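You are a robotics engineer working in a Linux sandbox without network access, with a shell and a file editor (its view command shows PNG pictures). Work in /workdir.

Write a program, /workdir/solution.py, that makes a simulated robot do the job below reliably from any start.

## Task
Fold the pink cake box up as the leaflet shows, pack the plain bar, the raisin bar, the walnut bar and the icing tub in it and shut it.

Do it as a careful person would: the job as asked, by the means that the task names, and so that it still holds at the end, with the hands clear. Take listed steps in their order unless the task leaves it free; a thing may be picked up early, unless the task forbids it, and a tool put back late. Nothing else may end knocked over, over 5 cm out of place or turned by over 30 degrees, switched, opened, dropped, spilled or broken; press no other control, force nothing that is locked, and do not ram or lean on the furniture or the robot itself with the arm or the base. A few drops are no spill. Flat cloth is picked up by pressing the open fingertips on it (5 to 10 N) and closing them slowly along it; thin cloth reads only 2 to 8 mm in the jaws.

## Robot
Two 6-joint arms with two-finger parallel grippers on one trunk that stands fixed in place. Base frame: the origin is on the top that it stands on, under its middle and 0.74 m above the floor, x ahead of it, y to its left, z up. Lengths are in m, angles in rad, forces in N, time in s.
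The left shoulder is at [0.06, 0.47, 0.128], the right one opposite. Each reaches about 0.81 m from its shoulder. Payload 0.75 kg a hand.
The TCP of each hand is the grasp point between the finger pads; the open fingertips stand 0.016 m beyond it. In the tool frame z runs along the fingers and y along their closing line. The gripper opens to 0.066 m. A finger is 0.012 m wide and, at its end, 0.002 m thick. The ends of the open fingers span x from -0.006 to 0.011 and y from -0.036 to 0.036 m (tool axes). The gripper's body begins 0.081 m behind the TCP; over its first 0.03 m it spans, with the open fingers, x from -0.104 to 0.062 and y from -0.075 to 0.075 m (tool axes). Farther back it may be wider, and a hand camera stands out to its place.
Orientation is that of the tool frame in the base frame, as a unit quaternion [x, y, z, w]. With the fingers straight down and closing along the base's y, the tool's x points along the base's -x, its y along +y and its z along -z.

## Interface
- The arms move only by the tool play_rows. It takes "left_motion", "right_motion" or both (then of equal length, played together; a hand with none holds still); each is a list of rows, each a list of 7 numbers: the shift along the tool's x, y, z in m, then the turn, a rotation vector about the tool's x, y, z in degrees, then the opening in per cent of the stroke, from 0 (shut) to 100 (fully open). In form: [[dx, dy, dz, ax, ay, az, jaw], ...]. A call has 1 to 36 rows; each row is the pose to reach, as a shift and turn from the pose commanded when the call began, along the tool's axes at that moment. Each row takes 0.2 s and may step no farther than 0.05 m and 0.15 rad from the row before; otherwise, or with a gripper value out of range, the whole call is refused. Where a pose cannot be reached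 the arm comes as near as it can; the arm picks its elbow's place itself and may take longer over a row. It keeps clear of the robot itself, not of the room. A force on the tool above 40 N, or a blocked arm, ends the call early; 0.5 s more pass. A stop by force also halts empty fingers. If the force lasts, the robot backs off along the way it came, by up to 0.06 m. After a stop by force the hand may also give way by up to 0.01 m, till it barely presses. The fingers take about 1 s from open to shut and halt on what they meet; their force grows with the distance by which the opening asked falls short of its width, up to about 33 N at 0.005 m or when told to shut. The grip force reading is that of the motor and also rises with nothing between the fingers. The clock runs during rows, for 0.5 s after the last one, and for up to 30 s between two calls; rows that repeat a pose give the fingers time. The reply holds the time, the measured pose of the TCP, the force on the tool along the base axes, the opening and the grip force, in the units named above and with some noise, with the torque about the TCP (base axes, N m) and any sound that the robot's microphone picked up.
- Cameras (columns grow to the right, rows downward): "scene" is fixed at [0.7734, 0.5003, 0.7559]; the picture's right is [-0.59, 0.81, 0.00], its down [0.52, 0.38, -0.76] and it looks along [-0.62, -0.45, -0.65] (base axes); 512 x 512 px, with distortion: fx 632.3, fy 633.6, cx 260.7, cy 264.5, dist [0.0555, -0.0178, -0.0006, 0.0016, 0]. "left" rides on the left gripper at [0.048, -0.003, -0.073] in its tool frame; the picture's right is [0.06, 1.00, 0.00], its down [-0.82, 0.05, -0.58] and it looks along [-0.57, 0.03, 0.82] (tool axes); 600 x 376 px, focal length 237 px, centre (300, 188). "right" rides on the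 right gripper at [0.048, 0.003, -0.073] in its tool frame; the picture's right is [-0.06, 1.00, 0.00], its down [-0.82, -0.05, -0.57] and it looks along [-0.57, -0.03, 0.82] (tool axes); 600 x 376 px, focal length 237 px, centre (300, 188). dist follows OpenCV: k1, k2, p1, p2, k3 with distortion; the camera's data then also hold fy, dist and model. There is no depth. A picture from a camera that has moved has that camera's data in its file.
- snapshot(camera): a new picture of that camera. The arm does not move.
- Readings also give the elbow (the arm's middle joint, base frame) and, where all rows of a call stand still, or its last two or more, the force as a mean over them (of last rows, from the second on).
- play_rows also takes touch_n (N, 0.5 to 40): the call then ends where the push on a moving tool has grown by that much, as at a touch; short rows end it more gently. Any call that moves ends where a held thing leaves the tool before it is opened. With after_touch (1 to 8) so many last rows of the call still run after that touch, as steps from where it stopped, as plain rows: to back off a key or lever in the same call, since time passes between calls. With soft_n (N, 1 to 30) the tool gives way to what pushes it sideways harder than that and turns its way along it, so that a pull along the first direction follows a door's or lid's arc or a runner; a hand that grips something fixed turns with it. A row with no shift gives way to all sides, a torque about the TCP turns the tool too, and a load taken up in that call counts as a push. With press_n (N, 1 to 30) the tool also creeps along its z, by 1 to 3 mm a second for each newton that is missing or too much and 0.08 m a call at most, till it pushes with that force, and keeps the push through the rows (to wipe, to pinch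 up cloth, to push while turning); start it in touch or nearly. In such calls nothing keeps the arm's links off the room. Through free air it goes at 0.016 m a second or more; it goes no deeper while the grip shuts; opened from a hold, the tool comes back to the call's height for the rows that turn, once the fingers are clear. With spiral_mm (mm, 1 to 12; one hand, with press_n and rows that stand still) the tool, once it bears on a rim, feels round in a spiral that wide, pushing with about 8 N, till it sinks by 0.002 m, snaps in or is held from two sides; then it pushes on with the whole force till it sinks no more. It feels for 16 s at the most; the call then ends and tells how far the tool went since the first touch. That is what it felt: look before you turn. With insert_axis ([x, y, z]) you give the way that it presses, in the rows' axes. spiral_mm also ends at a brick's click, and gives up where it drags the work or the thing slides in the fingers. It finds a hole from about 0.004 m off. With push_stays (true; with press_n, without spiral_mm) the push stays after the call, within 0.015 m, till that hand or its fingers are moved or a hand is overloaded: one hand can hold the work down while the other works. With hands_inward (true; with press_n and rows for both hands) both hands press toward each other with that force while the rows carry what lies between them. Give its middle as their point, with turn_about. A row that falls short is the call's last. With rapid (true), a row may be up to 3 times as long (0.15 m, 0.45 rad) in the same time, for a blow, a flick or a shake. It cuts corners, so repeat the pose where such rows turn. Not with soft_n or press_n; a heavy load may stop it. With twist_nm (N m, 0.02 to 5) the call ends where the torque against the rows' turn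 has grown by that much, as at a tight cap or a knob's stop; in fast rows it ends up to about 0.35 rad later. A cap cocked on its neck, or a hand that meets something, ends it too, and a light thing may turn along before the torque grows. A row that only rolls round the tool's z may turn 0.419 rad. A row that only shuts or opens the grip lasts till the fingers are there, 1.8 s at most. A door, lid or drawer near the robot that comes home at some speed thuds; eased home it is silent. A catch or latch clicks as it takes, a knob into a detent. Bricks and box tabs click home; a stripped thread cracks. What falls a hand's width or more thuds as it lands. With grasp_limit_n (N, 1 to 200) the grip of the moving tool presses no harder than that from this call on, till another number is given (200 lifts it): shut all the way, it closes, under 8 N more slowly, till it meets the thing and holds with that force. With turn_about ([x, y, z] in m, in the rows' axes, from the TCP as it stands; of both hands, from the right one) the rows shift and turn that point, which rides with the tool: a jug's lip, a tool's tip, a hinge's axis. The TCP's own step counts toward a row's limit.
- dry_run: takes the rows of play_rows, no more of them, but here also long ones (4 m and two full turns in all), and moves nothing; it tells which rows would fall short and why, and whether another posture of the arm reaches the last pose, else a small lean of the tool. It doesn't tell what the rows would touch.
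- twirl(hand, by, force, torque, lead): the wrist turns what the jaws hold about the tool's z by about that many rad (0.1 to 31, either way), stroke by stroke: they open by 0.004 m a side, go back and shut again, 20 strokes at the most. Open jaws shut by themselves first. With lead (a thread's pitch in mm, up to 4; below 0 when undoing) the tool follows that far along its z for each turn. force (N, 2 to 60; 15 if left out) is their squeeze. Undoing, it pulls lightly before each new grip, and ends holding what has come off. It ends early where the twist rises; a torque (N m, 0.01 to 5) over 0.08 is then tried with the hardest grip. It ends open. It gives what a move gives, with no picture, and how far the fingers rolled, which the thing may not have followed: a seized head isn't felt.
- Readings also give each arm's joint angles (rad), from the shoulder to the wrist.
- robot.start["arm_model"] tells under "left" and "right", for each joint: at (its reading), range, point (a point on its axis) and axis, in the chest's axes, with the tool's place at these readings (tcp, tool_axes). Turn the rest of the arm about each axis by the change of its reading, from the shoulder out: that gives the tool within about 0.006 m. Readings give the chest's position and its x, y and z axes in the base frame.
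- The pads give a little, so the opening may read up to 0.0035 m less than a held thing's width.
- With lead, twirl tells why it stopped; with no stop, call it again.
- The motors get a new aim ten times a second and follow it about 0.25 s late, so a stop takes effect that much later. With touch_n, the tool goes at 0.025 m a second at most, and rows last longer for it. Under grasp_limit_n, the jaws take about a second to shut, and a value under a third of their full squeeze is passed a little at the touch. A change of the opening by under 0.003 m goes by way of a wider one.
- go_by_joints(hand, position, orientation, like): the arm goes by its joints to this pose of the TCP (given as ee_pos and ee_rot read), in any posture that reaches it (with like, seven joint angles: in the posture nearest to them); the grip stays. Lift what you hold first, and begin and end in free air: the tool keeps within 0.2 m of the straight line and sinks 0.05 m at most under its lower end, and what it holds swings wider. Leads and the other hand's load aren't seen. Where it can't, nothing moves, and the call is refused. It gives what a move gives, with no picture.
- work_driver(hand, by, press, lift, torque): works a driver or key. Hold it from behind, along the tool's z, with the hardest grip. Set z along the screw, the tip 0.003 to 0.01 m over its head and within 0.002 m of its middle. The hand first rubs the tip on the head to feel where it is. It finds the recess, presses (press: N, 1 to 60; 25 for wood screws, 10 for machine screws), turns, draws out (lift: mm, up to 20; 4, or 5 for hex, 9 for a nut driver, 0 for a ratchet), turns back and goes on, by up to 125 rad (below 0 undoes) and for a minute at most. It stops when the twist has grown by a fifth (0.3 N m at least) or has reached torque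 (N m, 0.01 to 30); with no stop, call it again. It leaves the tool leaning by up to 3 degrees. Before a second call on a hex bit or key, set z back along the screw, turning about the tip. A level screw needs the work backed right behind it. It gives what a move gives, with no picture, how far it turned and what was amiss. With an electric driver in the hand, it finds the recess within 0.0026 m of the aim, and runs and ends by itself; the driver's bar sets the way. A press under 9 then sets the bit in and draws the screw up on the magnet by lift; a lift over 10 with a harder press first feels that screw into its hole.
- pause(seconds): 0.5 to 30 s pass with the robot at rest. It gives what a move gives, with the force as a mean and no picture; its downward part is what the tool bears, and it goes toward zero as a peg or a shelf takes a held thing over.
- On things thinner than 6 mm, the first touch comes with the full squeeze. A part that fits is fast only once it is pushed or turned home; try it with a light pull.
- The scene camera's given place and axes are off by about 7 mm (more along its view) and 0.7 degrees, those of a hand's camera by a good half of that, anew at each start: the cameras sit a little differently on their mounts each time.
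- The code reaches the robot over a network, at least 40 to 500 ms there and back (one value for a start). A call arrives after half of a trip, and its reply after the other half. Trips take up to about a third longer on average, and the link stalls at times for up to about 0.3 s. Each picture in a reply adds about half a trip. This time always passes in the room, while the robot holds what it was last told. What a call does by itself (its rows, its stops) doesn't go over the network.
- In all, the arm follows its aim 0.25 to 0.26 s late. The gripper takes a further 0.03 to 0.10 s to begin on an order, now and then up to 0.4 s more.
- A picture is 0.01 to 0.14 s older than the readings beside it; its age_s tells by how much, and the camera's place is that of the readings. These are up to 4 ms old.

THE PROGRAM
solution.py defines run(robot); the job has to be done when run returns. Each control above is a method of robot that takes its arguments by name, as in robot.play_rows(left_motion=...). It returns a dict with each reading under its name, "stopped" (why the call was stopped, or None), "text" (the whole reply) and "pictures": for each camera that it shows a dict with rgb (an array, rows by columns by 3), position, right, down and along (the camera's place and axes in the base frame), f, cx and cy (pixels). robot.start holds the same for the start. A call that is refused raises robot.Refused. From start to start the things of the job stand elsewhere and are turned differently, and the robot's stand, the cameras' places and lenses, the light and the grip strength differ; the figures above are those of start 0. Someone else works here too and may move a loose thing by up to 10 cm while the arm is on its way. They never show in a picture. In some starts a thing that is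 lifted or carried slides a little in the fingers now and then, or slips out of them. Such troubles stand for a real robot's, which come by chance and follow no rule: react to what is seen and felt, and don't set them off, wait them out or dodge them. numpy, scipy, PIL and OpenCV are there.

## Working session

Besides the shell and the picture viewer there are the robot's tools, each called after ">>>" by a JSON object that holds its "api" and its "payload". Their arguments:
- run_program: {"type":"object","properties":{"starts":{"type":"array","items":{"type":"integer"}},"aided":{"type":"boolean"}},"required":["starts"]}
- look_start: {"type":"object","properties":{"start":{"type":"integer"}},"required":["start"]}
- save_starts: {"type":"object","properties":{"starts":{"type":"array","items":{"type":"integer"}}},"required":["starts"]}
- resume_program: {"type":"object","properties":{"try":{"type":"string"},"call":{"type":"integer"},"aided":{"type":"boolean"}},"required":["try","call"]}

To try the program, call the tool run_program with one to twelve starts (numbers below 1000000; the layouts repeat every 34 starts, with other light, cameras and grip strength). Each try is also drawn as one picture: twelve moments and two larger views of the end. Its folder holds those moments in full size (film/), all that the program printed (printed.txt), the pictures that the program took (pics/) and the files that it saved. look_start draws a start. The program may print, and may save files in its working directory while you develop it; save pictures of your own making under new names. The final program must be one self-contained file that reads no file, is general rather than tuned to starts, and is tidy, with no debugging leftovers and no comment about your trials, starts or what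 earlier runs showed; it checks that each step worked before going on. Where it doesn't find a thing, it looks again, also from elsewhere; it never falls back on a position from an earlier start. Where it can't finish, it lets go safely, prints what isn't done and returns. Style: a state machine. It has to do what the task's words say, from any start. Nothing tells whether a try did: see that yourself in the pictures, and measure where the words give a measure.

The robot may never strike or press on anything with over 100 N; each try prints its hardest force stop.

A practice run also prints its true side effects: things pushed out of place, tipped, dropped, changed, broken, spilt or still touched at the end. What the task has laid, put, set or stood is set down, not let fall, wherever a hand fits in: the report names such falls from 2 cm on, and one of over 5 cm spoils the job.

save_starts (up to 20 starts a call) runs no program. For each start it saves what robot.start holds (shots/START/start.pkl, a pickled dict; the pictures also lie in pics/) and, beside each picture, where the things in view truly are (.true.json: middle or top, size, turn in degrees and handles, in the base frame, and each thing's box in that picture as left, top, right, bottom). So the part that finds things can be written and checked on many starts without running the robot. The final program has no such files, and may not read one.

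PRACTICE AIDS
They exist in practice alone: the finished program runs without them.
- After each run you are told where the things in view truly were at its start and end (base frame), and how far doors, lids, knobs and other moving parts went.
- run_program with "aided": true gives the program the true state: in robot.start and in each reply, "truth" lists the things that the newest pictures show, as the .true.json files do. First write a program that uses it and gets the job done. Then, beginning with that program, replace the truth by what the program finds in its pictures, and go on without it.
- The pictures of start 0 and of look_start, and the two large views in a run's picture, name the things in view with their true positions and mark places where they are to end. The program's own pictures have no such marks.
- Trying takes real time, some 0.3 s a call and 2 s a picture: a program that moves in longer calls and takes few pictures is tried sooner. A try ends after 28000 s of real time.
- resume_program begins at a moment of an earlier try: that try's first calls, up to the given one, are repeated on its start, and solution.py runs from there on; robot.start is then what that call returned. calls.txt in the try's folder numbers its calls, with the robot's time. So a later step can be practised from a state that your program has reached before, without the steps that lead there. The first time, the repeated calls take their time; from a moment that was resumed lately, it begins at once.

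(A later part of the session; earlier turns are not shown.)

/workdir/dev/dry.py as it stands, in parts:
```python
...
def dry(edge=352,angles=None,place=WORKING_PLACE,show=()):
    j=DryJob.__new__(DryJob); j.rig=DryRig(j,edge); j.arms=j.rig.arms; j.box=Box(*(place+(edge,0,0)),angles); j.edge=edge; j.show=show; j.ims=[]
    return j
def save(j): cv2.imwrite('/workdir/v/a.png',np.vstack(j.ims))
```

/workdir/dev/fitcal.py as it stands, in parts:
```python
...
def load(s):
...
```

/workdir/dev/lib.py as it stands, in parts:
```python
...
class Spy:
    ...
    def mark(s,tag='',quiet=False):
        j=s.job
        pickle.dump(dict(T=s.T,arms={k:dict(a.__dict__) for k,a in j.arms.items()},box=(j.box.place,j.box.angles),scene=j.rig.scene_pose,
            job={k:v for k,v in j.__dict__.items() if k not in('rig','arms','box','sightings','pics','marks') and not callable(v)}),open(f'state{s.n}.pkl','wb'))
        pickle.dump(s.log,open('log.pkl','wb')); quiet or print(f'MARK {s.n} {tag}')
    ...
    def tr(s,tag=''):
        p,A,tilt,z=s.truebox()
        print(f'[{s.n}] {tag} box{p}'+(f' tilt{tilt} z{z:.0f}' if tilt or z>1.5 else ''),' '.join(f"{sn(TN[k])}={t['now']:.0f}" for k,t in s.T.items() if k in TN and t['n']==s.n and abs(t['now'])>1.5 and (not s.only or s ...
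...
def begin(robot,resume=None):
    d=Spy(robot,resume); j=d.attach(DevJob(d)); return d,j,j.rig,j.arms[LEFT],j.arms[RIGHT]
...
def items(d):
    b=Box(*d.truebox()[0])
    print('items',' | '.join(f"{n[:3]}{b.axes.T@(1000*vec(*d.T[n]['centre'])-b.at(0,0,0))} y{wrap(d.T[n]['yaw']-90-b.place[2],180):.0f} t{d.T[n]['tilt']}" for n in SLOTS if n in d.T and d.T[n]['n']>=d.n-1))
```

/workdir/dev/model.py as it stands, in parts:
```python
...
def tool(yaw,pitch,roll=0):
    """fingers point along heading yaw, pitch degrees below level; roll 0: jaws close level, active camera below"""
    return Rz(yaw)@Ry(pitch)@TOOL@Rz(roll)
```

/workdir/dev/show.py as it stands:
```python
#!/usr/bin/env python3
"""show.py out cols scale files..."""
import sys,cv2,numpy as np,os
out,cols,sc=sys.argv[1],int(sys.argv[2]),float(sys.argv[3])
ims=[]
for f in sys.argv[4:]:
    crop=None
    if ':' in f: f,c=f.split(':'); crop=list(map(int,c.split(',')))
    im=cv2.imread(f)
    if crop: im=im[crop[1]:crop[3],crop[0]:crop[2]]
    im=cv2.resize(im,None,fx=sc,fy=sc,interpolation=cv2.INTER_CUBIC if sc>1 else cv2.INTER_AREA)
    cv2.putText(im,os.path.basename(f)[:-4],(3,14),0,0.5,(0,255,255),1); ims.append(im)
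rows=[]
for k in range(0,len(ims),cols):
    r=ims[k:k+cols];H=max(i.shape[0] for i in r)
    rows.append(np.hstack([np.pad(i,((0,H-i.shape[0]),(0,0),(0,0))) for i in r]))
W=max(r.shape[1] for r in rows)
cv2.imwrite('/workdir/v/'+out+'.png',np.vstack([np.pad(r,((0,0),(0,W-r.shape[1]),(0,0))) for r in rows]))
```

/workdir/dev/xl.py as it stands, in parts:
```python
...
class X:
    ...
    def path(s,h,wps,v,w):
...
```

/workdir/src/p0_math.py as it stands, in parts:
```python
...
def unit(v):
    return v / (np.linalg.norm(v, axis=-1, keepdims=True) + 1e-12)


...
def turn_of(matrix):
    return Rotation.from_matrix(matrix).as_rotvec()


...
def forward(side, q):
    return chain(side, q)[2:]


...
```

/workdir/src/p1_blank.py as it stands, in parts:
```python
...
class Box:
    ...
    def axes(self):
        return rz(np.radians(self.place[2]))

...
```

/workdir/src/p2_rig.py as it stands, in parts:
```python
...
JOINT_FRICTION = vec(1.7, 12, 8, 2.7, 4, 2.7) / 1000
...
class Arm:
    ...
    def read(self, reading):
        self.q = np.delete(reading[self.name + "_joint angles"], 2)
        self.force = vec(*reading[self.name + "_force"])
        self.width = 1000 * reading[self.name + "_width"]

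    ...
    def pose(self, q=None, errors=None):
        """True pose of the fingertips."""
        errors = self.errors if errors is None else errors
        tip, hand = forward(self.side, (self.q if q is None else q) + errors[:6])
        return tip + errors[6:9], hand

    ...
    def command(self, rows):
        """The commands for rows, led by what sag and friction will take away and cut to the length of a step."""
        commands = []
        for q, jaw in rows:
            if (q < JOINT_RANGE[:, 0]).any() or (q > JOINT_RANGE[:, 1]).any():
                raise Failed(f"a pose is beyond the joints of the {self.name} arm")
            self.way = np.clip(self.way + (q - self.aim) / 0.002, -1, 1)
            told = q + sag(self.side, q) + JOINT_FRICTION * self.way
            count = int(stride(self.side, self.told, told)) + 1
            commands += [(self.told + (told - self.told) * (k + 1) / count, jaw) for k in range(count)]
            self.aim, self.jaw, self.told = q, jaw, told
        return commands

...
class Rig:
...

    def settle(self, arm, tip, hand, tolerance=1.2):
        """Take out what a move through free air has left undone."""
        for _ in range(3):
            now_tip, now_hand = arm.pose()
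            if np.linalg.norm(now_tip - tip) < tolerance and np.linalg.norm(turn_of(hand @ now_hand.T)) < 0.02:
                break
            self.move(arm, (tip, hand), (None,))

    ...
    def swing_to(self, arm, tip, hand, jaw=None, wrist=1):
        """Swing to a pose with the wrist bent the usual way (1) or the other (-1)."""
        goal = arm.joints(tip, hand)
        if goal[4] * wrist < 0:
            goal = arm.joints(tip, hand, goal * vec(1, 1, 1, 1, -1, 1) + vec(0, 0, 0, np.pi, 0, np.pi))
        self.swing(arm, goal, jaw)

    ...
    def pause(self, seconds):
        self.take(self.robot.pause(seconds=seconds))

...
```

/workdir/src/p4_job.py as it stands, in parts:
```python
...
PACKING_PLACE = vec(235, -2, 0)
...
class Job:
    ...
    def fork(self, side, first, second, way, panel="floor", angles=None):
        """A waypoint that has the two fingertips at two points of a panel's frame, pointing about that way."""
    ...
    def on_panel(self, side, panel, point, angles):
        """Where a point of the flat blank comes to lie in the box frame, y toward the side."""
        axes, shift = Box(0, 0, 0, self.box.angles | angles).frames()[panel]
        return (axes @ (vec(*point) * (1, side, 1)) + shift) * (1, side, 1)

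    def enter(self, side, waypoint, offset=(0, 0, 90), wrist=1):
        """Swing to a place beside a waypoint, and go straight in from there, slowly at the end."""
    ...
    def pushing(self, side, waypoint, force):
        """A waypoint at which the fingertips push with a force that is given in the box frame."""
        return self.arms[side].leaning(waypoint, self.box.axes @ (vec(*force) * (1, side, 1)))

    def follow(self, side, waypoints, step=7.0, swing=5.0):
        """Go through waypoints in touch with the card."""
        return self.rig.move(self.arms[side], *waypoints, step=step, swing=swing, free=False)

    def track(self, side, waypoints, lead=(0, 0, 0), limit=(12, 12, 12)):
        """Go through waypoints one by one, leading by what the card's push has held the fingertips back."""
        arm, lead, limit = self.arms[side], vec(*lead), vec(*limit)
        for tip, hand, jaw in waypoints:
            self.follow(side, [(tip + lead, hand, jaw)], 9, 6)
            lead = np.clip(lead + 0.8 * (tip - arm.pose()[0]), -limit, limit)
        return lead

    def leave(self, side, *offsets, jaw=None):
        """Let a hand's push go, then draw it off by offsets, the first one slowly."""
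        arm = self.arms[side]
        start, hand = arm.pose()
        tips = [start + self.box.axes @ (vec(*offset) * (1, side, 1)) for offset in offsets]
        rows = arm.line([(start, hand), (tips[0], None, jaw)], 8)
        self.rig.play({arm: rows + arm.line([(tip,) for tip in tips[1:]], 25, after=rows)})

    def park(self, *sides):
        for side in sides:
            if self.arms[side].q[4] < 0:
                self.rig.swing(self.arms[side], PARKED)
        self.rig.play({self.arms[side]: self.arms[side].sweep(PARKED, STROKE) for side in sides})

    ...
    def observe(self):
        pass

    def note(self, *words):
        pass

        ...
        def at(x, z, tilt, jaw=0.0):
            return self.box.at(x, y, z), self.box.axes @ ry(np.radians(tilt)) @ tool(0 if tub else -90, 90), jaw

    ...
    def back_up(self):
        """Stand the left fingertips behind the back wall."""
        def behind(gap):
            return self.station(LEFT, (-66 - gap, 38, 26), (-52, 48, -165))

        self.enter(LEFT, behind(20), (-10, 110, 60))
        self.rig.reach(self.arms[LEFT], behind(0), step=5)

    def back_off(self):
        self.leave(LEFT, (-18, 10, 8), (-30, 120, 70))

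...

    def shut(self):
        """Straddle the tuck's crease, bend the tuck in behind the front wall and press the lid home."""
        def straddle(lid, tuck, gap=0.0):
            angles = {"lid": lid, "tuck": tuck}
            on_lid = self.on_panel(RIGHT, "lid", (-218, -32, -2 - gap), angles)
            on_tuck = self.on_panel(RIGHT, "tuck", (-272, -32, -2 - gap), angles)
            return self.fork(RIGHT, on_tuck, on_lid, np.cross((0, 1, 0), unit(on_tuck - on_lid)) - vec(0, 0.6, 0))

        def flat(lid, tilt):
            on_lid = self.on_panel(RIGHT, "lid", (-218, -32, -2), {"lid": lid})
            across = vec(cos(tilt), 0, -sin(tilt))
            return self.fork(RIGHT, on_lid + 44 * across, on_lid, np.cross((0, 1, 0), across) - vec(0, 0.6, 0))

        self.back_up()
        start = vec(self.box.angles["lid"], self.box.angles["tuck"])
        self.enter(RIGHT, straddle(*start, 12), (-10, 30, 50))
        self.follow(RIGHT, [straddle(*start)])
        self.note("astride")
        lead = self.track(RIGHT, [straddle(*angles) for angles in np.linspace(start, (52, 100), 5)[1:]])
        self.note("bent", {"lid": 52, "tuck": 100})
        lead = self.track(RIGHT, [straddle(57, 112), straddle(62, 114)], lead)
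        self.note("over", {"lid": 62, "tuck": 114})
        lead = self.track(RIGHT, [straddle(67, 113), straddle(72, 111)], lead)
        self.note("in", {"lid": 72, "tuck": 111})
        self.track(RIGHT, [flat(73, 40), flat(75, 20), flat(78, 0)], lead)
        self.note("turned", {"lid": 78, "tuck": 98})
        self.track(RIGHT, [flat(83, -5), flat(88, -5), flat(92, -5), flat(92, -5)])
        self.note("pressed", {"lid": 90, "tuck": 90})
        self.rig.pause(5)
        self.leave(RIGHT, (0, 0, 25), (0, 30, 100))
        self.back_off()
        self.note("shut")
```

View /workdir/v/a.png

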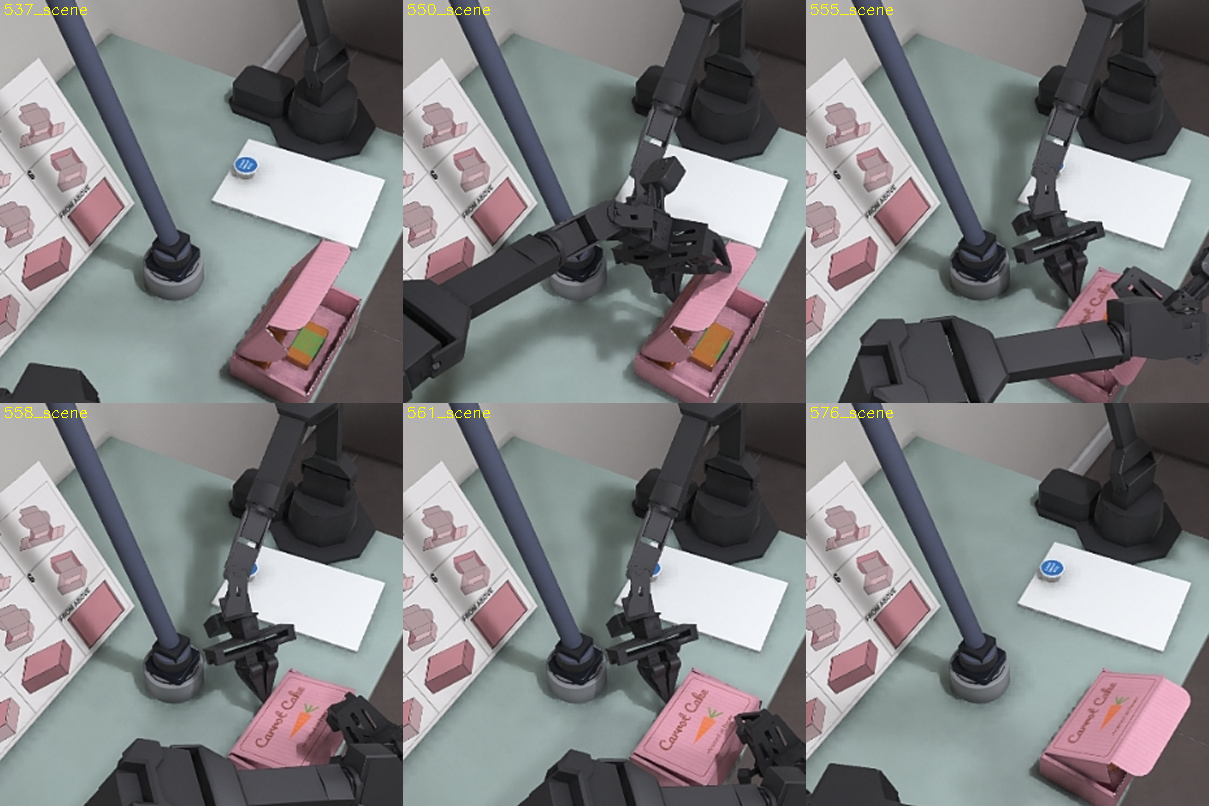

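```bash
cd /workdir
python3 - <<'E'
import re
p='src/p2_rig.py'; s=open(p).read()
s=s.replace("(q - self.aim) / 0.002, -1, 1)","(q - self.aim) / (0.001 + 0.5 * JOINT_FRICTION), -1, 1)")
s=s.replace("def settle(self, arm, tip, hand, tolerance=1.2):","def settle(self, arm, tip, hand, tolerance=1.5):")
open(p,'w').write(s)
p='src/p4_job.py'; s=open(p).read()
s=s.replace('''        """Go through waypoints one by one, leading by what the card's push has held the fingertips back."""
        arm, lead, limit = self.arms[side], vec(*lead), vec(*limit)
        for tip, hand, jaw in waypoints:
            self.follow(side, [(tip + lead, hand, jaw)], 9, 6)
''','''        """Go through waypoints one by one, leading by what the card's push has held the fingertips back.

        A waypoint may end with the force that is expected there.
        """
        arm, lead, limit = self.arms[side], vec(*lead), vec(*limit)
        for tip, hand, jaw, *force in waypoints:
            self.follow(side, [self.pushing(side, (tip + lead, hand, jaw), force or (0, 0, 0))], 9, 6)
''')
i=s.index("    def shut(self):")
s=s[:i]+'''    def shut(self):
        """Straddle the tuck's crease, bend the tuck in behind the front wall and press the lid home."""
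        def follow_box():
            behind = self.box.axes[:, 0] @ (self.arms[LEFT].pose()[0] - self.box.at(0, 0, 0))
            self.box.place[:2] = self.box.at(behind + 69, 0, 0)[:2]

        def straddle(lid, tuck, off_lid=0.0, off_tuck=0.0, push=0.0):
            follow_box()
            angles = {"lid": lid, "tuck": tuck}
            on_lid = self.on_panel(RIGHT, "lid", (-220, -32, -2 - off_lid), angles)
            on_tuck = self.on_panel(RIGHT, "tuck", (-277, -32, -2 - off_tuck), angles)
            way = np.cross((0, 1, 0), unit(on_tuck - on_lid)) - vec(0, 0.6, 0)
            return *self.fork(RIGHT, on_tuck, on_lid, way), -push * sin(lid), 0, -push * cos(lid)

        def flat(lid, tilt, push=0.0):
            follow_box()
            on_lid = self.on_panel(RIGHT, "lid", (-220, -32, -2), {"lid": lid})
            across = vec(cos(tilt), 0, -sin(tilt))
            way = np.cross((0, 1, 0), across) - vec(0, 0.6, 0)
            return *self.fork(RIGHT, on_lid + 44 * across, on_lid, way), -push, 0, -3

        self.back_up()
        lid, tuck = self.box.angles["lid"], self.box.angles["tuck"]
        self.enter(RIGHT, straddle(lid, tuck, 10, 10)[:3], (-10, 30, 50))
        self.note("astride")
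        lead = self.track(RIGHT, (straddle(angle, tuck, 0, 4) for angle in (lid, (lid + 50) / 2, 50, 50)))
        self.note("lowered", {"lid": 50})
        lead = self.track(RIGHT, (straddle(*a) for a in ((50, tuck + 8, 1, 0, 1.5), (50, 72, 3, 0, 3), (51, 88, 3, 0, 4))), lead)
        self.note("bent", {"lid": 51, "tuck": 88})
        lead = self.track(RIGHT, (straddle(*a) for a in ((53, 102, 2, 0, 5), (55, 112, 1, 0, 5.5), (58, 114, 0, 0, 5.5))), lead)
        self.note("over", {"lid": 58, "tuck": 114})
        lead = self.track(RIGHT, (straddle(*a, 0, 0, 5.5) for a in ((62, 114), (66, 113))), lead)
        self.note("entering", {"lid": 66, "tuck": 113})
        lead = self.track(RIGHT, (straddle(*a, 0, 0, 5.5) for a in ((69, 112), (71, 110))), lead)
        self.note("in", {"lid": 71, "tuck": 110})
        self.track(RIGHT, (flat(*a) for a in ((72, 42, 2), (74, 22), (78, 0))), lead * (0.5, 1, 1))
        self.note("turned", {"lid": 78, "tuck": 98})
        self.track(RIGHT, (flat(angle, -5) for angle in (83, 88, 92, 92)))
        self.note("pressed", {"lid": 90, "tuck": 90})
        self.rig.pause(5)
        self.leave(RIGHT, (0, 0, 25), (0, 30, 100))
        self.back_off()
        self.note("shut")
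'''
open(p,'w').write(s)
E
cat > dev/t_dry.py <<'E'
from dry import *
TRAY={'back':90,'lid':21,'tuck':46,'front':88,**{(k,s):90 for k in('outer','top','inner','front ear','back ear','wing') for s in SIDES}}
j=dry(352,TRAY,PACKING_PLACE-(352,0,0),show=('lowered','in','turned')); j.qs=True
j.shut(); j.park(*SIDES); j.note('parked')
save(j)
E
cd dev && python3 t_dry.py
cat > ../solution.py <<'E'
import sys; sys.path.insert(0,'/workdir/dev')
from lib import *
def run(robot):
    d,j,rig,L,R=begin(robot,('040_start12',537)); j.observe(); d.tr()
    j.pics=j.marks=True; d.only=('lid','wing','tuck','front')
    j.shut(); j.park(*SIDES); j.observe(); d.tr(); rig.pause(20); j.observe(); d.tr(); d.mark('shut')
E
```

```text
astride r[-45, 41, 8] l[-67, 35, -58] l.rail/pole=-2@2 l.f+/back=1@3 l.f-/back=1@3 l.f-/lid=3@3 l.f+/lid=8@3 r.f+/lid=8@5 r.f-/tuck=9@5
lowered r[5, 40, -31] l[-67, 35, -58] r.cam/tuck=1@8 r.rail/tuck=8@8
bent r[40, 69, -43] l[-67, 35, -58] 
over r[58, 87, -40] l[-67, 35, -58] 
entering r[62, 91, -39] l[-67, 35, -58] 
in r[63, 92, -39] l[-67, 35, -58] 
turned r[22, 45, -44] l[-67, 35, -58] 
pressed r[18, 38, -43] l[-67, 35, -58] 
shut r[15, 52, -40] l[-55, 45, -67] r.f+/lid=0@27 l.f+/back=2@28 l.f+/lid=11@28 l.f-/back=2@28 l.f-/lid=7@28 l.rail/pole=10@28
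parked  
```

>>> {"api": "resume_program", "payload": {"try": "040_start12", "call": 537, "aided": true}}

```text
start 12: the program ran to its end; ended at 997 s after 50 calls; force stops 0; side effects: walnut bar was dropped, not set down; walnut bar was let fall 6 cm into its place; picture: runs/041_start12/film.png
truly, at the start (base frame, m): pink cake box middle [0.168, -0.125, 0.001], turned 85.0 degrees; plain bar middle [0.207, 0.283, 0.02], turned 98.0 degrees; pink cake box inside top [0.164, -0.125, 0.002], turned 85.0 degrees; raisin bar middle [0.134, 0.288, 0.02], turned 90.0 degrees; walnut bar middle [0.064, 0.27, 0.02], turned 99.0 degrees; icing tub middle [-0.006, 0.268, 0.021], turned 95.0 degrees; pink cake box left front ear middle [0.245, -0.253, 0.001], turned to -0.0 degrees (shut 90.0, open 0.0); pink cake box left inner wall middle [0.151, -0.31, 0.001], turned to 0.0 degrees (shut 90.0, open 0.0); pink cake box left wall top middle [0.154, -0.28, 0.001], turned to 0.0 degrees (shut 90.0, open 0.0); small cutting board middle [0.102, 0.278, 0.005], turned 95.0 degrees; pink cake box left outer wall middle [0.157, -0.249, 0.001], turned to 0.0 degrees (shut 90.0, open 0.0); pink cake box front wall middle [0.257, -0.133, 0.001], turned to 0.0 degrees (shut 90.0, open 0.0); pink cake box left back ear middle [0.07, -0.237, 0.001], turned to 0.0 degrees (shut 90.0, open 0.0)
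truly, at the end (base frame, m): pink cake box middle [0.255, -0.023, 0.001], turned 85.0 degrees; walnut bar middle [0.273, -0.02, 0.012], turned -95.0 degrees; icing tub middle [-0.006, 0.268, 0.021], turned 95.0 degrees; small cutting board middle [0.102, 0.278, 0.005], turned 95.0 degrees; pink cake box left wall top middle [0.248, -0.117, 0.058], turned to 84.7 degrees (shut 90.0, open 0.0); pink cake box left front ear middle [0.285, -0.12, 0.031], turned to 89.5 degrees (shut 90.0, open 0.0); pink cake box left outer wall middle [0.248, -0.119, 0.03], turned to 89.5 degrees (shut 90.0, open 0.0); pink cake box left lid wing middle [0.25, -0.109, 0.035], turned to 93.2 degrees (shut 90.0, open 0.0); pink cake box right wall top middle [0.263, 0.07, 0.058], turned to 86.8 degrees (shut 90.0, open 0.0); pink cake box right outer wall middle [0.263, 0.072, 0.03], turned to 89.5 degrees (shut 90.0, open 0.0)
truly, parts that move: pink cake box left front ear turns from 90 (shut) to 0 (open) degrees: -0 at the start, -0 to 89.5 on the way, 89.5 at the end; pink cake box left inner wall turns from 90 (shut) to 0 (open) degrees: 0 at the start, 0 to 0 on the way, 0 at the end; pink cake box left wall top turns from 90 (shut) to 0 (open) degrees: 0 at the start, 0 to 84.7 on the way, 84.7 at the end; pink cake box left outer wall turns from 90 (shut) to 0 (open) degrees: 0 at the start, 0 to 89.5 on the way, 89.5 at the end; pink cake box front wall turns from 90 (shut) to 0 (open) degrees: 0 at the start, 0 to 88.7 on the way, 84.3 at the end; pink cake box left back ear turns from 90 (shut) to 0 (open) degrees: 0 at the start, 0 to 0 on the way, 0 at the end; pink cake box left lid wing turns from 90 (shut) to 0 (open) degrees: 93.3 at the start, 93.2 to 93.3 on the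 way, 93.2 at the end; pink cake box tuck flap turns from 90 (shut) to 0 (open) degrees: 1.4 at the start, 1.4 to 119.8 on the way, 88.9 at the end
[538]  box[238. -22.  -2.] top-=85 out-=90 out+=90 top+=87 wing-=93 tuck=46
[551] astride box[242. -22.  -3.] front=89 lid=21 wing-=93 tuck=46
[551]     l tip[-69.   36.6  25. ] F[0.  1.5 0.7] w0
[556] lowered box[243. -22.  -3.] front=89 lid=49 wing-=93 tuck=46
[556]     r tip[ 45.   32.5 130.4] F[-3.2 -3.9 -0.7] w56
[560] bent box[240. -22.  -3.] front=89 lid=51 wing-=93 tuck=93
[560]     r tip[ 36.8  32.8 113.5] F[-1.2 -4.4  1.7] w50
[564] over box[239. -22.  -3.] front=89 lid=55 wing-=93 tuck=120
[564]     r tip[35.7 33.  98.2] F[-1.2 -2.6  0.8] w39
[567] entering box[239. -22.  -3.] front=89 lid=63 wing-=93 tuck=119
[567]     r tip[40.8 32.4 84.1] F[-2.3 -2.3  0.6] w40
[570] in box[239. -22.  -3.] front=89 lid=67 wing-=93 tuck=118
[570]     r tip[42.7 32.9 77.6] F[-3.3 -4.7  4.1] w39
[574] turned box[255. -26.  -5.] front=84 lid=78 wing-=93 tuck=96
[574]     r tip[66.5 28.8 77.6] F[3.2 4.2 0.5] w44
[579] pressed box[255. -24.  -5.] front=84 lid=91 wing-=93 tuck=89
[579]     r tip[64.  34.5 60.4] F[-0.7 -3.2 14.5] w45
[583] shut box[255. -23.  -5.] front=84 lid=91 wing-=93 tuck=89
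[583]     r tip[ 63.7   5.6 162.4] F[ 1.8  0.4 -2.2] w44
[583]     l tip[-97.9 154.8  96.8] F[ 0.5 -2.6 -0.3] w0
[585]  box[255. -23.  -5.] wing-=93
[587]  box[255. -23.  -5.] wing-=93
MARK 587 shut
```

```bash
cd /workdir && R=runs/041_start12; python3 dev/show.py a 3 1.6 $R/570_scene.png:200,210,450,460 $R/574_scene.png:200,210,450,460 $R/587_scene.png:200,210,450,460
```

```text
(no output)
```

View /workdir/v/a.png

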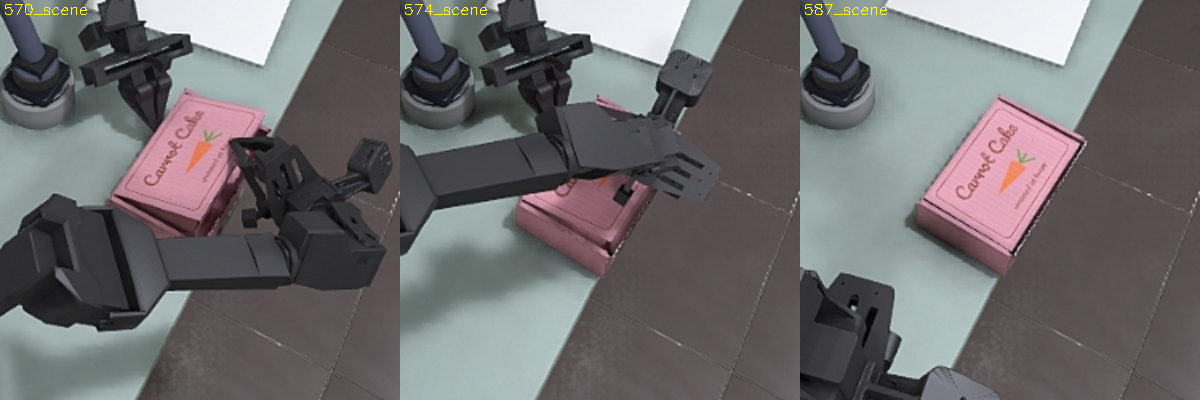

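```bash
cd /workdir
ls runs/039_start12/*.png runs/023_start12/*.png | tr '\n' ' '; python3 dev/show.py a 2 1 $(ls runs/039_start12/*_left.png | head -4) $(ls runs/023_start12/*_left.png | sed -n '1p;5p')
```

```text
runs/023_start12/002_scene.png runs/023_start12/004_right.png runs/023_start12/006_right.png runs/023_start12/008_right.png runs/023_start12/010_right.png runs/023_start12/012_right.png runs/023_start12/014_right.png runs/023_start12/016_right.png runs/023_start12/018_right.png runs/023_start12/021_left.png runs/023_start12/023_left.png runs/023_start12/025_left.png runs/023_start12/027_left.png runs/023_start12/029_left.png runs/023_start12/031_left.png runs/023_start12/033_left.png runs/023_start12/035_left.png runs/023_start12/052_scene.png runs/023_start12/056_scene.png runs/023_start12/063_scene.png runs/023_start12/071_scene.png runs/023_start12/073_scene.png runs/023_start12/075_scene.png runs/023_start12/077_scene.png runs/023_start12/079_scene.png runs/023_start12/081_scene.png runs/023_start12/085_scene.png runs/023_start12/086_scene.png runs/023_start12/099_scene.png runs/023_start12/101_scene.png runs/023_start12/103_scene.png runs/023_start12/107_scene.png runs/023_start12/film.png runs/039_start12/395_scene.png runs/039_start12/397_left.png runs/039_start12/406_scene.png runs/039_start12/409_scene.png runs/039_start12/416_scene.png runs/039_start12/418_scene.png runs/039_start12/420_scene.png runs/039_start12/423_scene.png runs/039_start12/425_left.png runs/039_start12/428_left.png runs/039_start12/433_scene.png runs/039_start12/436_scene.png runs/039_start12/444_scene.png runs/039_start12/446_scene.png runs/039_start12/448_scene.png runs/039_start12/451_scene.png runs/039_start12/453_left.png runs/039_start12/456_left.png runs/039_start12/467_scene.png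 runs/039_start12/470_scene.png runs/039_start12/476_scene.png runs/039_start12/478_scene.png runs/039_start12/481_scene.png runs/039_start12/483_left.png runs/039_start12/486_left.png runs/039_start12/492_scene.png runs/039_start12/495_scene.png runs/039_start12/499_scene.png runs/039_start12/501_scene.png runs/039_start12/504_scene.png runs/039_start12/506_left.png runs/039_start12/509_scene.png runs/039_start12/517_scene.png runs/039_start12/519_scene.png runs/039_start12/521_scene.png runs/039_start12/film.png 
```

View /workdir/v/a.png

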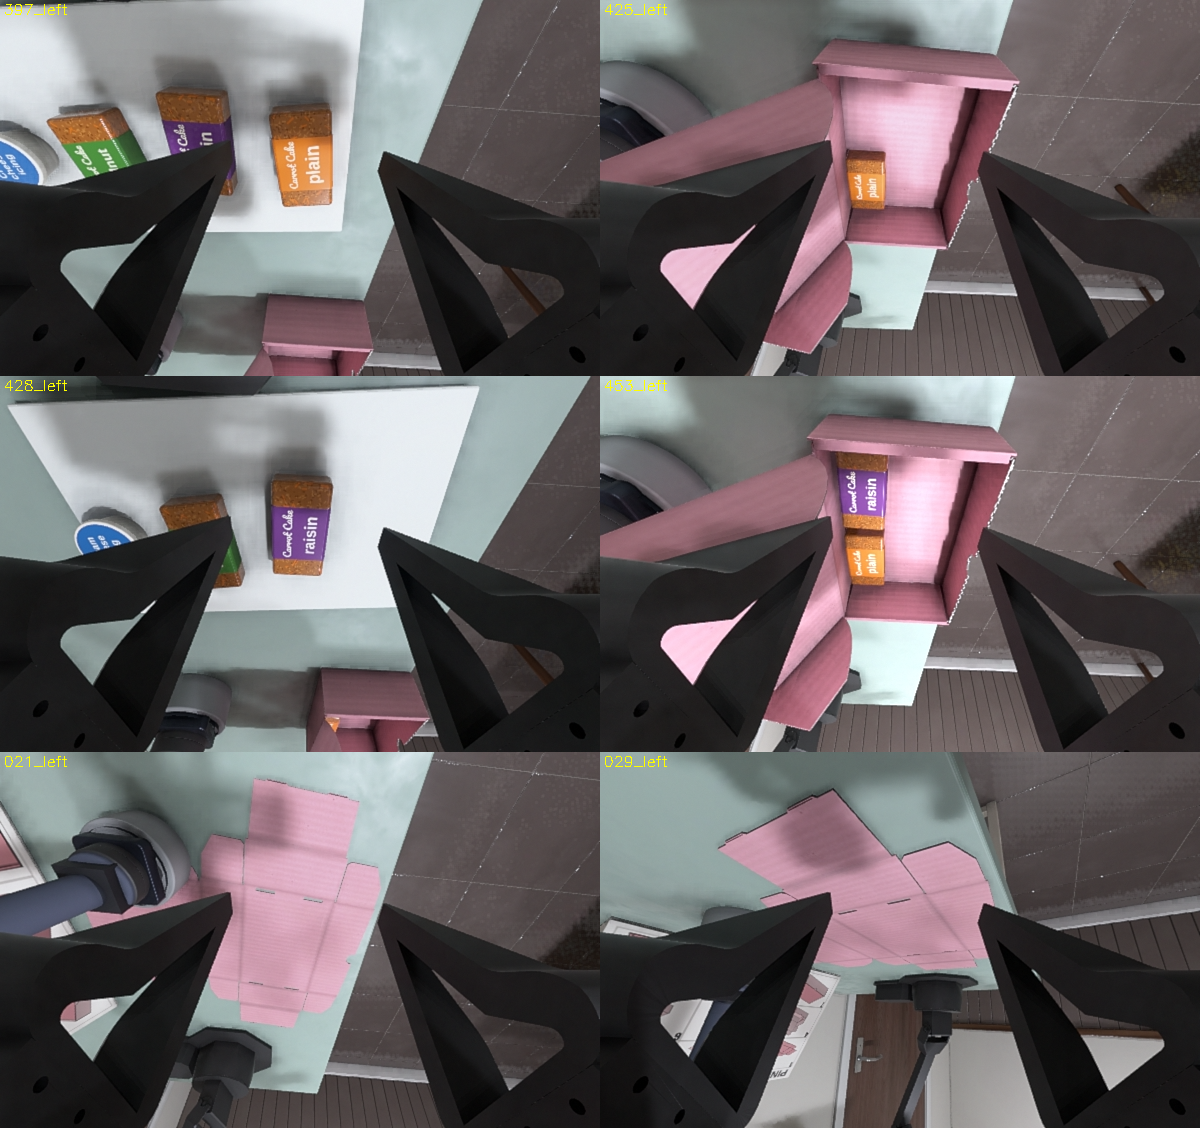

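```bash
cd /workdir && python3 - <<'E'
import pickle,glob,collections
keys=collections.Counter(); stops=collections.Counter(); ex={}
for f in sorted(glob.glob('runs/*/log.pkl')):
    try: L=pickle.load(open(f,'rb'))
    except Exception as e: print(f,e); continue
    for e in L:
        r=e[2]
        if not isinstance(r,dict): continue
        for k,v in r.items():
            keys[k[:70]]+=1; ex[k[:70]]=v
        if r.get('stopped'): stops[r['stopped'][:200]]+=1
for k,n in keys.items(): print(n,repr(k),str(ex[k])[:200])
for k,n in stops.most_common(8): print(n,k)
E
grep -h -i "sound\|heard\|click\|thud" runs/*/printed.txt | head; tail -3 runs/041_start12/calls.txt; grep -n -i "leave\|slip\|left the" runs/040_start12/calls.txt | head
```

```text
2451 'stopped' None
687 'text' taken
1796 'clock' 996.6
1796 'left_ee_pos' [0.2936, 0.421, 0.3124]
1796 'left_ee_rot' [0.101, 0.992, -0.006, 0.08]
1796 'left_force' [-0.8, 0.5, -0.6]
1796 'left_torque' [0.01, 0.0, -0.01]
1796 'left_width' 0.0654
1796 'left_grip_force' 0.0
1796 'left_joint angles' [0.211, -0.463, 0.0, 1.74, -0.005, 1.705, 0.009]
1796 'left_elbow' [-0.0185, 0.4872, 0.421]
1796 'right_ee_pos' [0.2919, -0.4248, 0.3079]
1796 'right_ee_rot' [-0.098, 0.992, 0.007, 0.073]
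1796 'right_force' [2.3, -0.2, -0.2]
1796 'right_torque' [0.05, 0.01, 0.03]
1796 'right_width' 0.0661
1796 'right_grip_force' 0.1
1796 'right_joint angles' [0.192, -0.464, 0.0, 1.756, 0.0, 1.703, -0.007]
1796 'right_elbow' [-0.0193, -0.4852, 0.4209]
1796 'chest position' [-0.0001, -0.0001, 0.128]
1796 'chest axes' [[1.0, 0.0, 0.0], [0.0, 1.0, 0.0], [0.0, 0.0, 1.0]]
666 'truth' [{'name': 'pink cake box', 'centre': [0.189, -0.084, 0.001], 'size': [0.191, 0.122, 0.002], 'yaw': 108.0, 'tilt': 0, 'foot_top_z': [0.0, 0.002], 'n': 135}, {'name': 'plain bar', 'centre': [0.208, 0.3,
277 'left_mean force' [0.55, -0.28, -0.42]
277 'right_mean force' [1.21, 0.3, 0.56]
908 "right joints allow a turn about the tool's z of" [2.967, -2.967]
655 'taken' 
251 'stops so far' 1, the hardest at 44 N
7 'stopped in row 2 (right hand)' the held thing left the tool; the commanded pose is now the measured one
2 'stopped in row 3 (right hand)' the force on the tool passed its limit at 40 N (the readings are from after the stop); the commanded pose is now the measured one
758 "left joints allow a turn about the tool's z of" [2.967, -2.967]
1 'stopped in row 3 (left hand)' the force on the tool changed by as much as was asked; the commanded pose now lies on the row's line, as far along as the tool got
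3 'stopped in row 2 (left hand)' the force on the tool changed by as much as was asked; the commanded pose now lies on the row's line, as far along as the tool got
8 'right hand out of reach, approached as far as the arm can' row 1 (row 1: the arm would meet the robot's body; short by 0.01 m and 0.0 rad)
1 'stopped in row 4 (right hand)' the force on the tool passed its limit at 40 N (the readings are from after the stop); the commanded pose is now the measured one
1 'stopped in row 5 (right hand)' the force on the tool passed its limit at 40 N (the readings are from after the stop); the commanded pose is now the measured one
3 'stopped in row 6 (right hand)' the force on the tool passed its limit at 42 N (the readings are from after the stop); the commanded pose is now the measured one
1 'stopped in row 7 (right hand)' the force on the tool passed its limit at 40 N (the readings are from after the stop); the commanded pose is now the measured one
342 'left_still pressing with' 14.5
166 'right_still pressing with' 14
1 'left hand out of reach, approached as far as the arm can' row 27 (row 27: the arm can't take that pose from this posture; short by 0.024 m and 0.105 rad)
1 'stopped in row 1 (right hand)' the force on the tool passed its limit at 44 N (the readings are from after the stop); the commanded pose is now the measured one
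4 stopped in row 2 (right hand): the force on the tool passed its limit at 40 N (the readings are from after the stop); the commanded pose is now the measured one
3 stopped in row 2 (left hand): the force on the tool changed by as much as was asked; the commanded pose now lies on the row's line, as far along as the tool got
2 stopped in row 2 (right hand): the force on the tool changed by as much as was asked; the commanded pose now lies on the row's line, as far along as the tool got
2 stopped in row 6 (right hand): the force on the tool passed its limit at 40 N (the readings are from after the stop); the commanded pose is now the measured one
1 stopped in row 3 (right hand): the force on the tool changed by as much as was asked; the commanded pose now lies on the row's line, as far along as the tool got
1 stopped in row 3 (left hand): the force on the tool changed by as much as was asked; the commanded pose now lies on the row's line, as far along as the tool got
1 stopped in row 4 (right hand): the force on the tool passed its limit at 40 N (the readings are from after the stop); the commanded pose is now the measured one
1 stopped in row 5 (right hand): the force on the tool passed its limit at 40 N (the readings are from after the stop); the commanded pose is now the measured one
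585 975.9 s snapshot
586 996.6 s pause
587 996.6 s snapshot
```

```bash
cd /workdir && python3 - <<'E'
import pickle,glob,collections
for f in sorted(glob.glob('runs/*/log.pkl')):
    L=pickle.load(open(f,'rb'))
    for e in L:
        r=e[2]
        if not isinstance(r,dict): continue
        for k,v in r.items():
            if k.startswith('stopped in'): print(f[5:16],e[0],k,'|',str(v)[:50],'|',str(r['stopped'])[:60],r.get('right_width'))
E
cat runs/040_start12/calls.txt | sed -n '455,510p' | tr '\n' ';'
```

```text
004_start18 16 stopped in row 2 (right hand) | the force on the tool passed its limit at 40 N (th | stopped in row 2 (right hand): the force on the tool passed  0.0
004_start18 19 stopped in row 2 (right hand) | the force on the tool passed its limit at 40 N (th | stopped in row 2 (right hand): the force on the tool passed  0.0001
004_start18 23 stopped in row 3 (right hand) | the force on the tool changed by as much as was as | stopped in row 3 (right hand): the force on the tool changed 0.0
005_start18 30 stopped in row 3 (left hand) | the force on the tool changed by as much as was as | stopped in row 3 (left hand): the force on the tool changed  0.0
006_start18 31 stopped in row 2 (left hand) | the force on the tool changed by as much as was as | stopped in row 2 (left hand): the force on the tool changed  0.0
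010_start18 4 stopped in row 2 (left hand) | the force on the tool changed by as much as was as | stopped in row 2 (left hand): the force on the tool changed  0.066
010_start18 9 stopped in row 2 (right hand) | the force on the tool changed by as much as was as | stopped in row 2 (right hand): the force on the tool changed 0.0654
010_start18 12 stopped in row 4 (right hand) | the force on the tool passed its limit at 40 N (th | stopped in row 4 (right hand): the force on the tool passed  0.0655
010_start18 14 stopped in row 5 (right hand) | the force on the tool passed its limit at 40 N (th | stopped in row 5 (right hand): the force on the tool passed  0.0654
010_start18 16 stopped in row 6 (right hand) | the force on the tool passed its limit at 40 N (th | stopped in row 6 (right hand): the force on the tool passed  0.0655
010_start18 20 stopped in row 2 (right hand) | the force on the tool passed its limit at 40 N (th | stopped in row 2 (right hand): the force on the tool passed  0.0652
010_start18 26 stopped in row 3 (right hand) | the force on the tool passed its limit at 40 N (th | stopped in row 3 (right hand): the force on the tool passed  0.0654
012_start18 4 stopped in row 2 (left hand) | the force on the tool changed by as much as was as | stopped in row 2 (left hand): the force on the tool changed  0.066
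012_start18 9 stopped in row 2 (right hand) | the force on the tool changed by as much as was as | stopped in row 2 (right hand): the force on the tool changed 0.0655
012_start18 16 stopped in row 2 (right hand) | the force on the tool passed its limit at 40 N (th | stopped in row 2 (right hand): the force on the tool passed  0.0656
012_start18 18 stopped in row 7 (right hand) | the force on the tool passed its limit at 40 N (th | stopped in row 7 (right hand): the force on the tool passed  0.0657
027_start12 38 stopped in row 6 (right hand) | the force on the tool passed its limit at 40 N (th | stopped in row 6 (right hand): the force on the tool passed  0.0002
029_start12 193 stopped in row 6 (right hand) | the force on the tool passed its limit at 42 N (th | stopped in row 6 (right hand): the force on the tool passed  0.0053
029_start12 194 stopped in row 2 (right hand) | the held thing left the tool; the commanded pose i | stopped in row 2 (right hand): the held thing left the tool; 0.0036
032_start12 102 stopped in row 1 (right hand) | the force on the tool passed its limit at 44 N (th | stopped in row 1 (right hand): the force on the tool passed  0.0013
455 778.4 s play_rows;456 778.5 s snapshot;457 779.5 s play_rows;458 780.7 s play_rows;459 781.7 s play_rows;460 782.6 s play_rows;461 783.6 s play_rows;462 785.2 s play_rows;463 786.1 s play_rows;464 787.1 s play_rows;465 788.1 s play_rows;466 790.3 s play_rows;467 790.3 s snapshot;468 791.6 s play_rows;469 796.3 s play_rows;470 796.3 s snapshot;471 797.3 s play_rows;472 798.3 s play_rows;473 799.7 s play_rows;474 800.6 s play_rows;475 802.4 s play_rows;476 802.5 s snapshot;477 804.9 s play_rows;478 805.0 s snapshot;479 807.1 s play_rows;480 809.0 s play_rows;481 809.1 s snapshot;482 810.4 s play_rows;483 810.5 s snapshot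;484 811.9 s play_rows;485 814.9 s play_rows;486 815.0 s snapshot;487 815.8 s play_rows;488 816.6 s play_rows;489 817.5 s play_rows;490 818.3 s play_rows;491 821.9 s play_rows;492 821.9 s snapshot;493 823.4 s play_rows;494 828.6 s play_rows;495 828.6 s snapshot;496 829.5 s play_rows;497 830.9 s play_rows;498 832.6 s play_rows;499 832.7 s snapshot;500 835.8 s play_rows;501 835.8 s snapshot;502 838.1 s play_rows;503 839.5 s play_rows;504 839.5 s snapshot;505 843.0 s play_rows;506 843.1 s snapshot;507 844.6 s play_rows;508 847.8 s play_rows;509 847.8 s snapshot;510 848.0 s snapshot;
```

```bash
cd /workdir && cat > solution.py <<'E'
import sys; sys.path.insert(0,'/workdir/dev')
from lib import *
def run(robot):
    d,j,rig,L,R=begin(robot)
    rig.swing_to(L,vec(100,250,120),tool(-90,90))
    first=True
    for head,pitch in((-90,90),(-90,100),(-90,80),(-65,90),(90,90),(0,90)):
      for x in(-20,60,140):
        ys=list(range(280,381,10)); H=tool(head,pitch)
        t0,H0=forward(LEFT,L.told)
        rows=[]
        for y in ys:
            t=vec(x,y,14); sh=H0.T@(t-t0-(H[:,2]-H0[:,2])*16)/1000
            rows.append([*map(float,sh),*map(float,np.degrees(turn_of(H0.T@H))),100.])
        r=robot.dry_run(left_motion=rows)
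        if first: print(r); first=False
        print(head,pitch,x,r['text'][:230].replace('\n',' '))
E
```

```text
(no output)
```

>>> {"api": "run_program", "payload": {"starts": [12], "aided": true}}

```text
start 12: the program ran to its end; ended at 5 s after 19 calls; force stops 0; side effects: none; picture: runs/042_start12/film.png
truly, at the start (base frame, m): pink cake box middle [0.168, -0.125, 0.001], turned 85.0 degrees; plain bar middle [0.207, 0.283, 0.02], turned 98.0 degrees; pink cake box inside top [0.164, -0.125, 0.002], turned 85.0 degrees; raisin bar middle [0.134, 0.288, 0.02], turned 90.0 degrees; walnut bar middle [0.064, 0.27, 0.02], turned 99.0 degrees; icing tub middle [-0.006, 0.268, 0.021], turned 95.0 degrees; pink cake box left front ear middle [0.245, -0.253, 0.001], turned to -0.0 degrees (shut 90.0, open 0.0); pink cake box left inner wall middle [0.151, -0.31, 0.001], turned to 0.0 degrees (shut 90.0, open 0.0); pink cake box left wall top middle [0.154, -0.28, 0.001], turned to 0.0 degrees (shut 90.0, open 0.0); small cutting board middle [0.102, 0.278, 0.005], turned 95.0 degrees; pink cake box left outer wall middle [0.157, -0.249, 0.001], turned to 0.0 degrees (shut 90.0, open 0.0); pink cake box front wall middle [0.257, -0.133, 0.001], turned to 0.0 degrees (shut 90.0, open 0.0); pink cake box left back ear middle [0.07, -0.237, 0.001], turned to 0.0 degrees (shut 90.0, open 0.0)
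truly, at the end (base frame, m): pink cake box middle [0.168, -0.125, 0.001], turned 85.0 degrees; plain bar middle [0.207, 0.283, 0.02], turned 98.0 degrees; pink cake box inside top [0.164, -0.125, 0.002], turned 85.0 degrees; raisin bar middle [0.134, 0.288, 0.02], turned 90.0 degrees; walnut bar middle [0.064, 0.27, 0.02], turned 99.0 degrees; icing tub middle [-0.006, 0.268, 0.021], turned 95.0 degrees; small cutting board middle [0.102, 0.278, 0.005], turned 95.0 degrees; pink cake box right inner wall middle [0.184, 0.06, 0.001], turned to 0.0 degrees (shut 90.0, open 0.0); pink cake box right wall top middle [0.182, 0.03, 0.001], turned to 0.0 degrees (shut 90.0, open 0.0); pink cake box right back ear middle [0.091, 0.003, 0.001], turned to 0.0 degrees (shut 90.0, open 0.0); pink cake box right outer wall middle [0.179, -0.001, 0.001], turned to 0.0 degrees (shut 90.0, open 0.0); pink cake box right lid wing middle [-0.002, -0.001, 0.001], turned to 0.0 degrees (shut 90.0, open 0.0); pink cake box left front ear middle [0.245, -0.253, 0.001], turned to -0.0 degrees (shut 90.0, open 0.0); pink cake box right front ear middle [0.266, -0.013, 0.001], turned to -0.0 degrees (shut 90.0, open 0.0); pink cake box left inner wall middle [0.151, -0.31, 0.001], turned to 0.0 degrees (shut 90.0, open 0.0); pink cake box left wall top middle [0.154, -0.28, 0.001], turned to 0.0 degrees (shut 90.0, open 0.0)
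truly, parts that move: pink cake box left front ear turns from 90 (shut) to 0 (open) degrees: -0 at the start, -0 to -0 on the way, -0 at the end; pink cake box left inner wall turns from 90 (shut) to 0 (open) degrees: 0 at the start, 0 to 0 on the way, 0 at the end; pink cake box left wall top turns from 90 (shut) to 0 (open) degrees: 0 at the start, 0 to 0 on the way, 0 at the end; pink cake box left outer wall turns from 90 (shut) to 0 (open) degrees: 0 at the start, 0 to 0 on the way, 0 at the end; pink cake box front wall turns from 90 (shut) to 0 (open) degrees: 0 at the start, 0 to 0 on the way, 0 at the end; pink cake box left back ear turns from 90 (shut) to 0 (open) degrees: 0 at the start, 0 to 0 on the way, 0 at the end; pink cake box right inner wall turns from 90 (shut) to 0 (open) degrees: 0 at the start, 0 to 0 on the way, 0 at the end; pink cake box right wall top turns from 90 (shut) to 0 (open) degrees: 0 at the start, 0 to 0 on the way, 0 at the end
osture reaches the last pose from here)
-90 100 140 left hand would fall short: row 9, 10, 11 (row 9: the arm would meet the robot's body; short by 0.008 m and 0.0 rad; no clear posture reaches the last pose from here)
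-90 80 -20 left hand would fall short: row 6, 7, 8, 9, 10, 11 (row 6: the arm would meet the robot's body; short by 0.01 m and 0.0 rad; no clear posture reaches the last pose from here)
-90 80 60 left hand would fall short: row 3, 4, 5, 6, 7, 8, 9, 10, 11 (row 3: the arm would meet the robot's body; short by 0.005 m and 0.0 rad; no clear posture reaches the last pose from here)
-90 80 140 left hand would fall short: row 7, 8, 9, 10, 11 (row 7: the arm would meet the robot's body; short by 0.01 m and 0.0 rad; no clear posture reaches the last pose from here)
-65 90 -20 left hand would fall short: row 5, 6, 7, 8, 9, 10, 11 (row 5: the arm would meet the robot's body; short by 0.008 m and 0.0 rad; no clear posture reaches the last pose from here)
-65 90 60 left hand would fall short: row 6, 7, 8, 9, 10, 11 (row 6: the arm would meet the robot's body; short by 0.009 m and 0.0 rad; no clear posture reaches the last pose from here)
-65 90 140 left hand would fall short: row 10, 11 (row 10: the arm would meet the robot's body; short by 0.006 m and 0.0 rad; no clear posture reaches the last pose from here)
90 90 -20 left hand would fall short: row 7, 8, 9, 10, 11 (row 7: the arm would meet the robot's body; short by 0.009 m and 0.0 rad; no clear posture reaches the last pose from here)
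90 90 60 left hand would fall short: row 1, 2, 3, 4, 5, 6, 7, 8, 9, 10, 11 (row 1: joint 6 at its end (1 is at the shoulder); short by 0.002 m and 0.052 rad; no clear posture reaches the last pose from here)
90 90 140 left hand would fall short: row 1, 2, 3, 4, 5, 6, 7, 8, 9, 10, 11 (row 1: joint 6 at its end (1 is at the shoulder); short by 0.018 m and 0.436 rad; no clear posture reaches the last pose from here)
0 90 -20 left hand would fall short: row 5, 6, 7, 8, 9, 10, 11 (row 5: the arm would meet the robot's body; short by 0.01 m and 0.0 rad; no clear posture reaches the last pose from here)
0 90 60 left hand would fall short: row 4, 5, 6, 7, 8, 9, 10, 11 (row 4: the arm would meet the robot's body; short by 0.011 m and 0.0 rad; no clear posture reaches the last pose from here)
0 90 140 left hand would fall short: row 5, 6, 7, 8, 9, 10, 11 (row 5: the arm would meet the robot's body; short by 0.006 m and 0.0 rad; no clear posture reaches the last pose from here)
```

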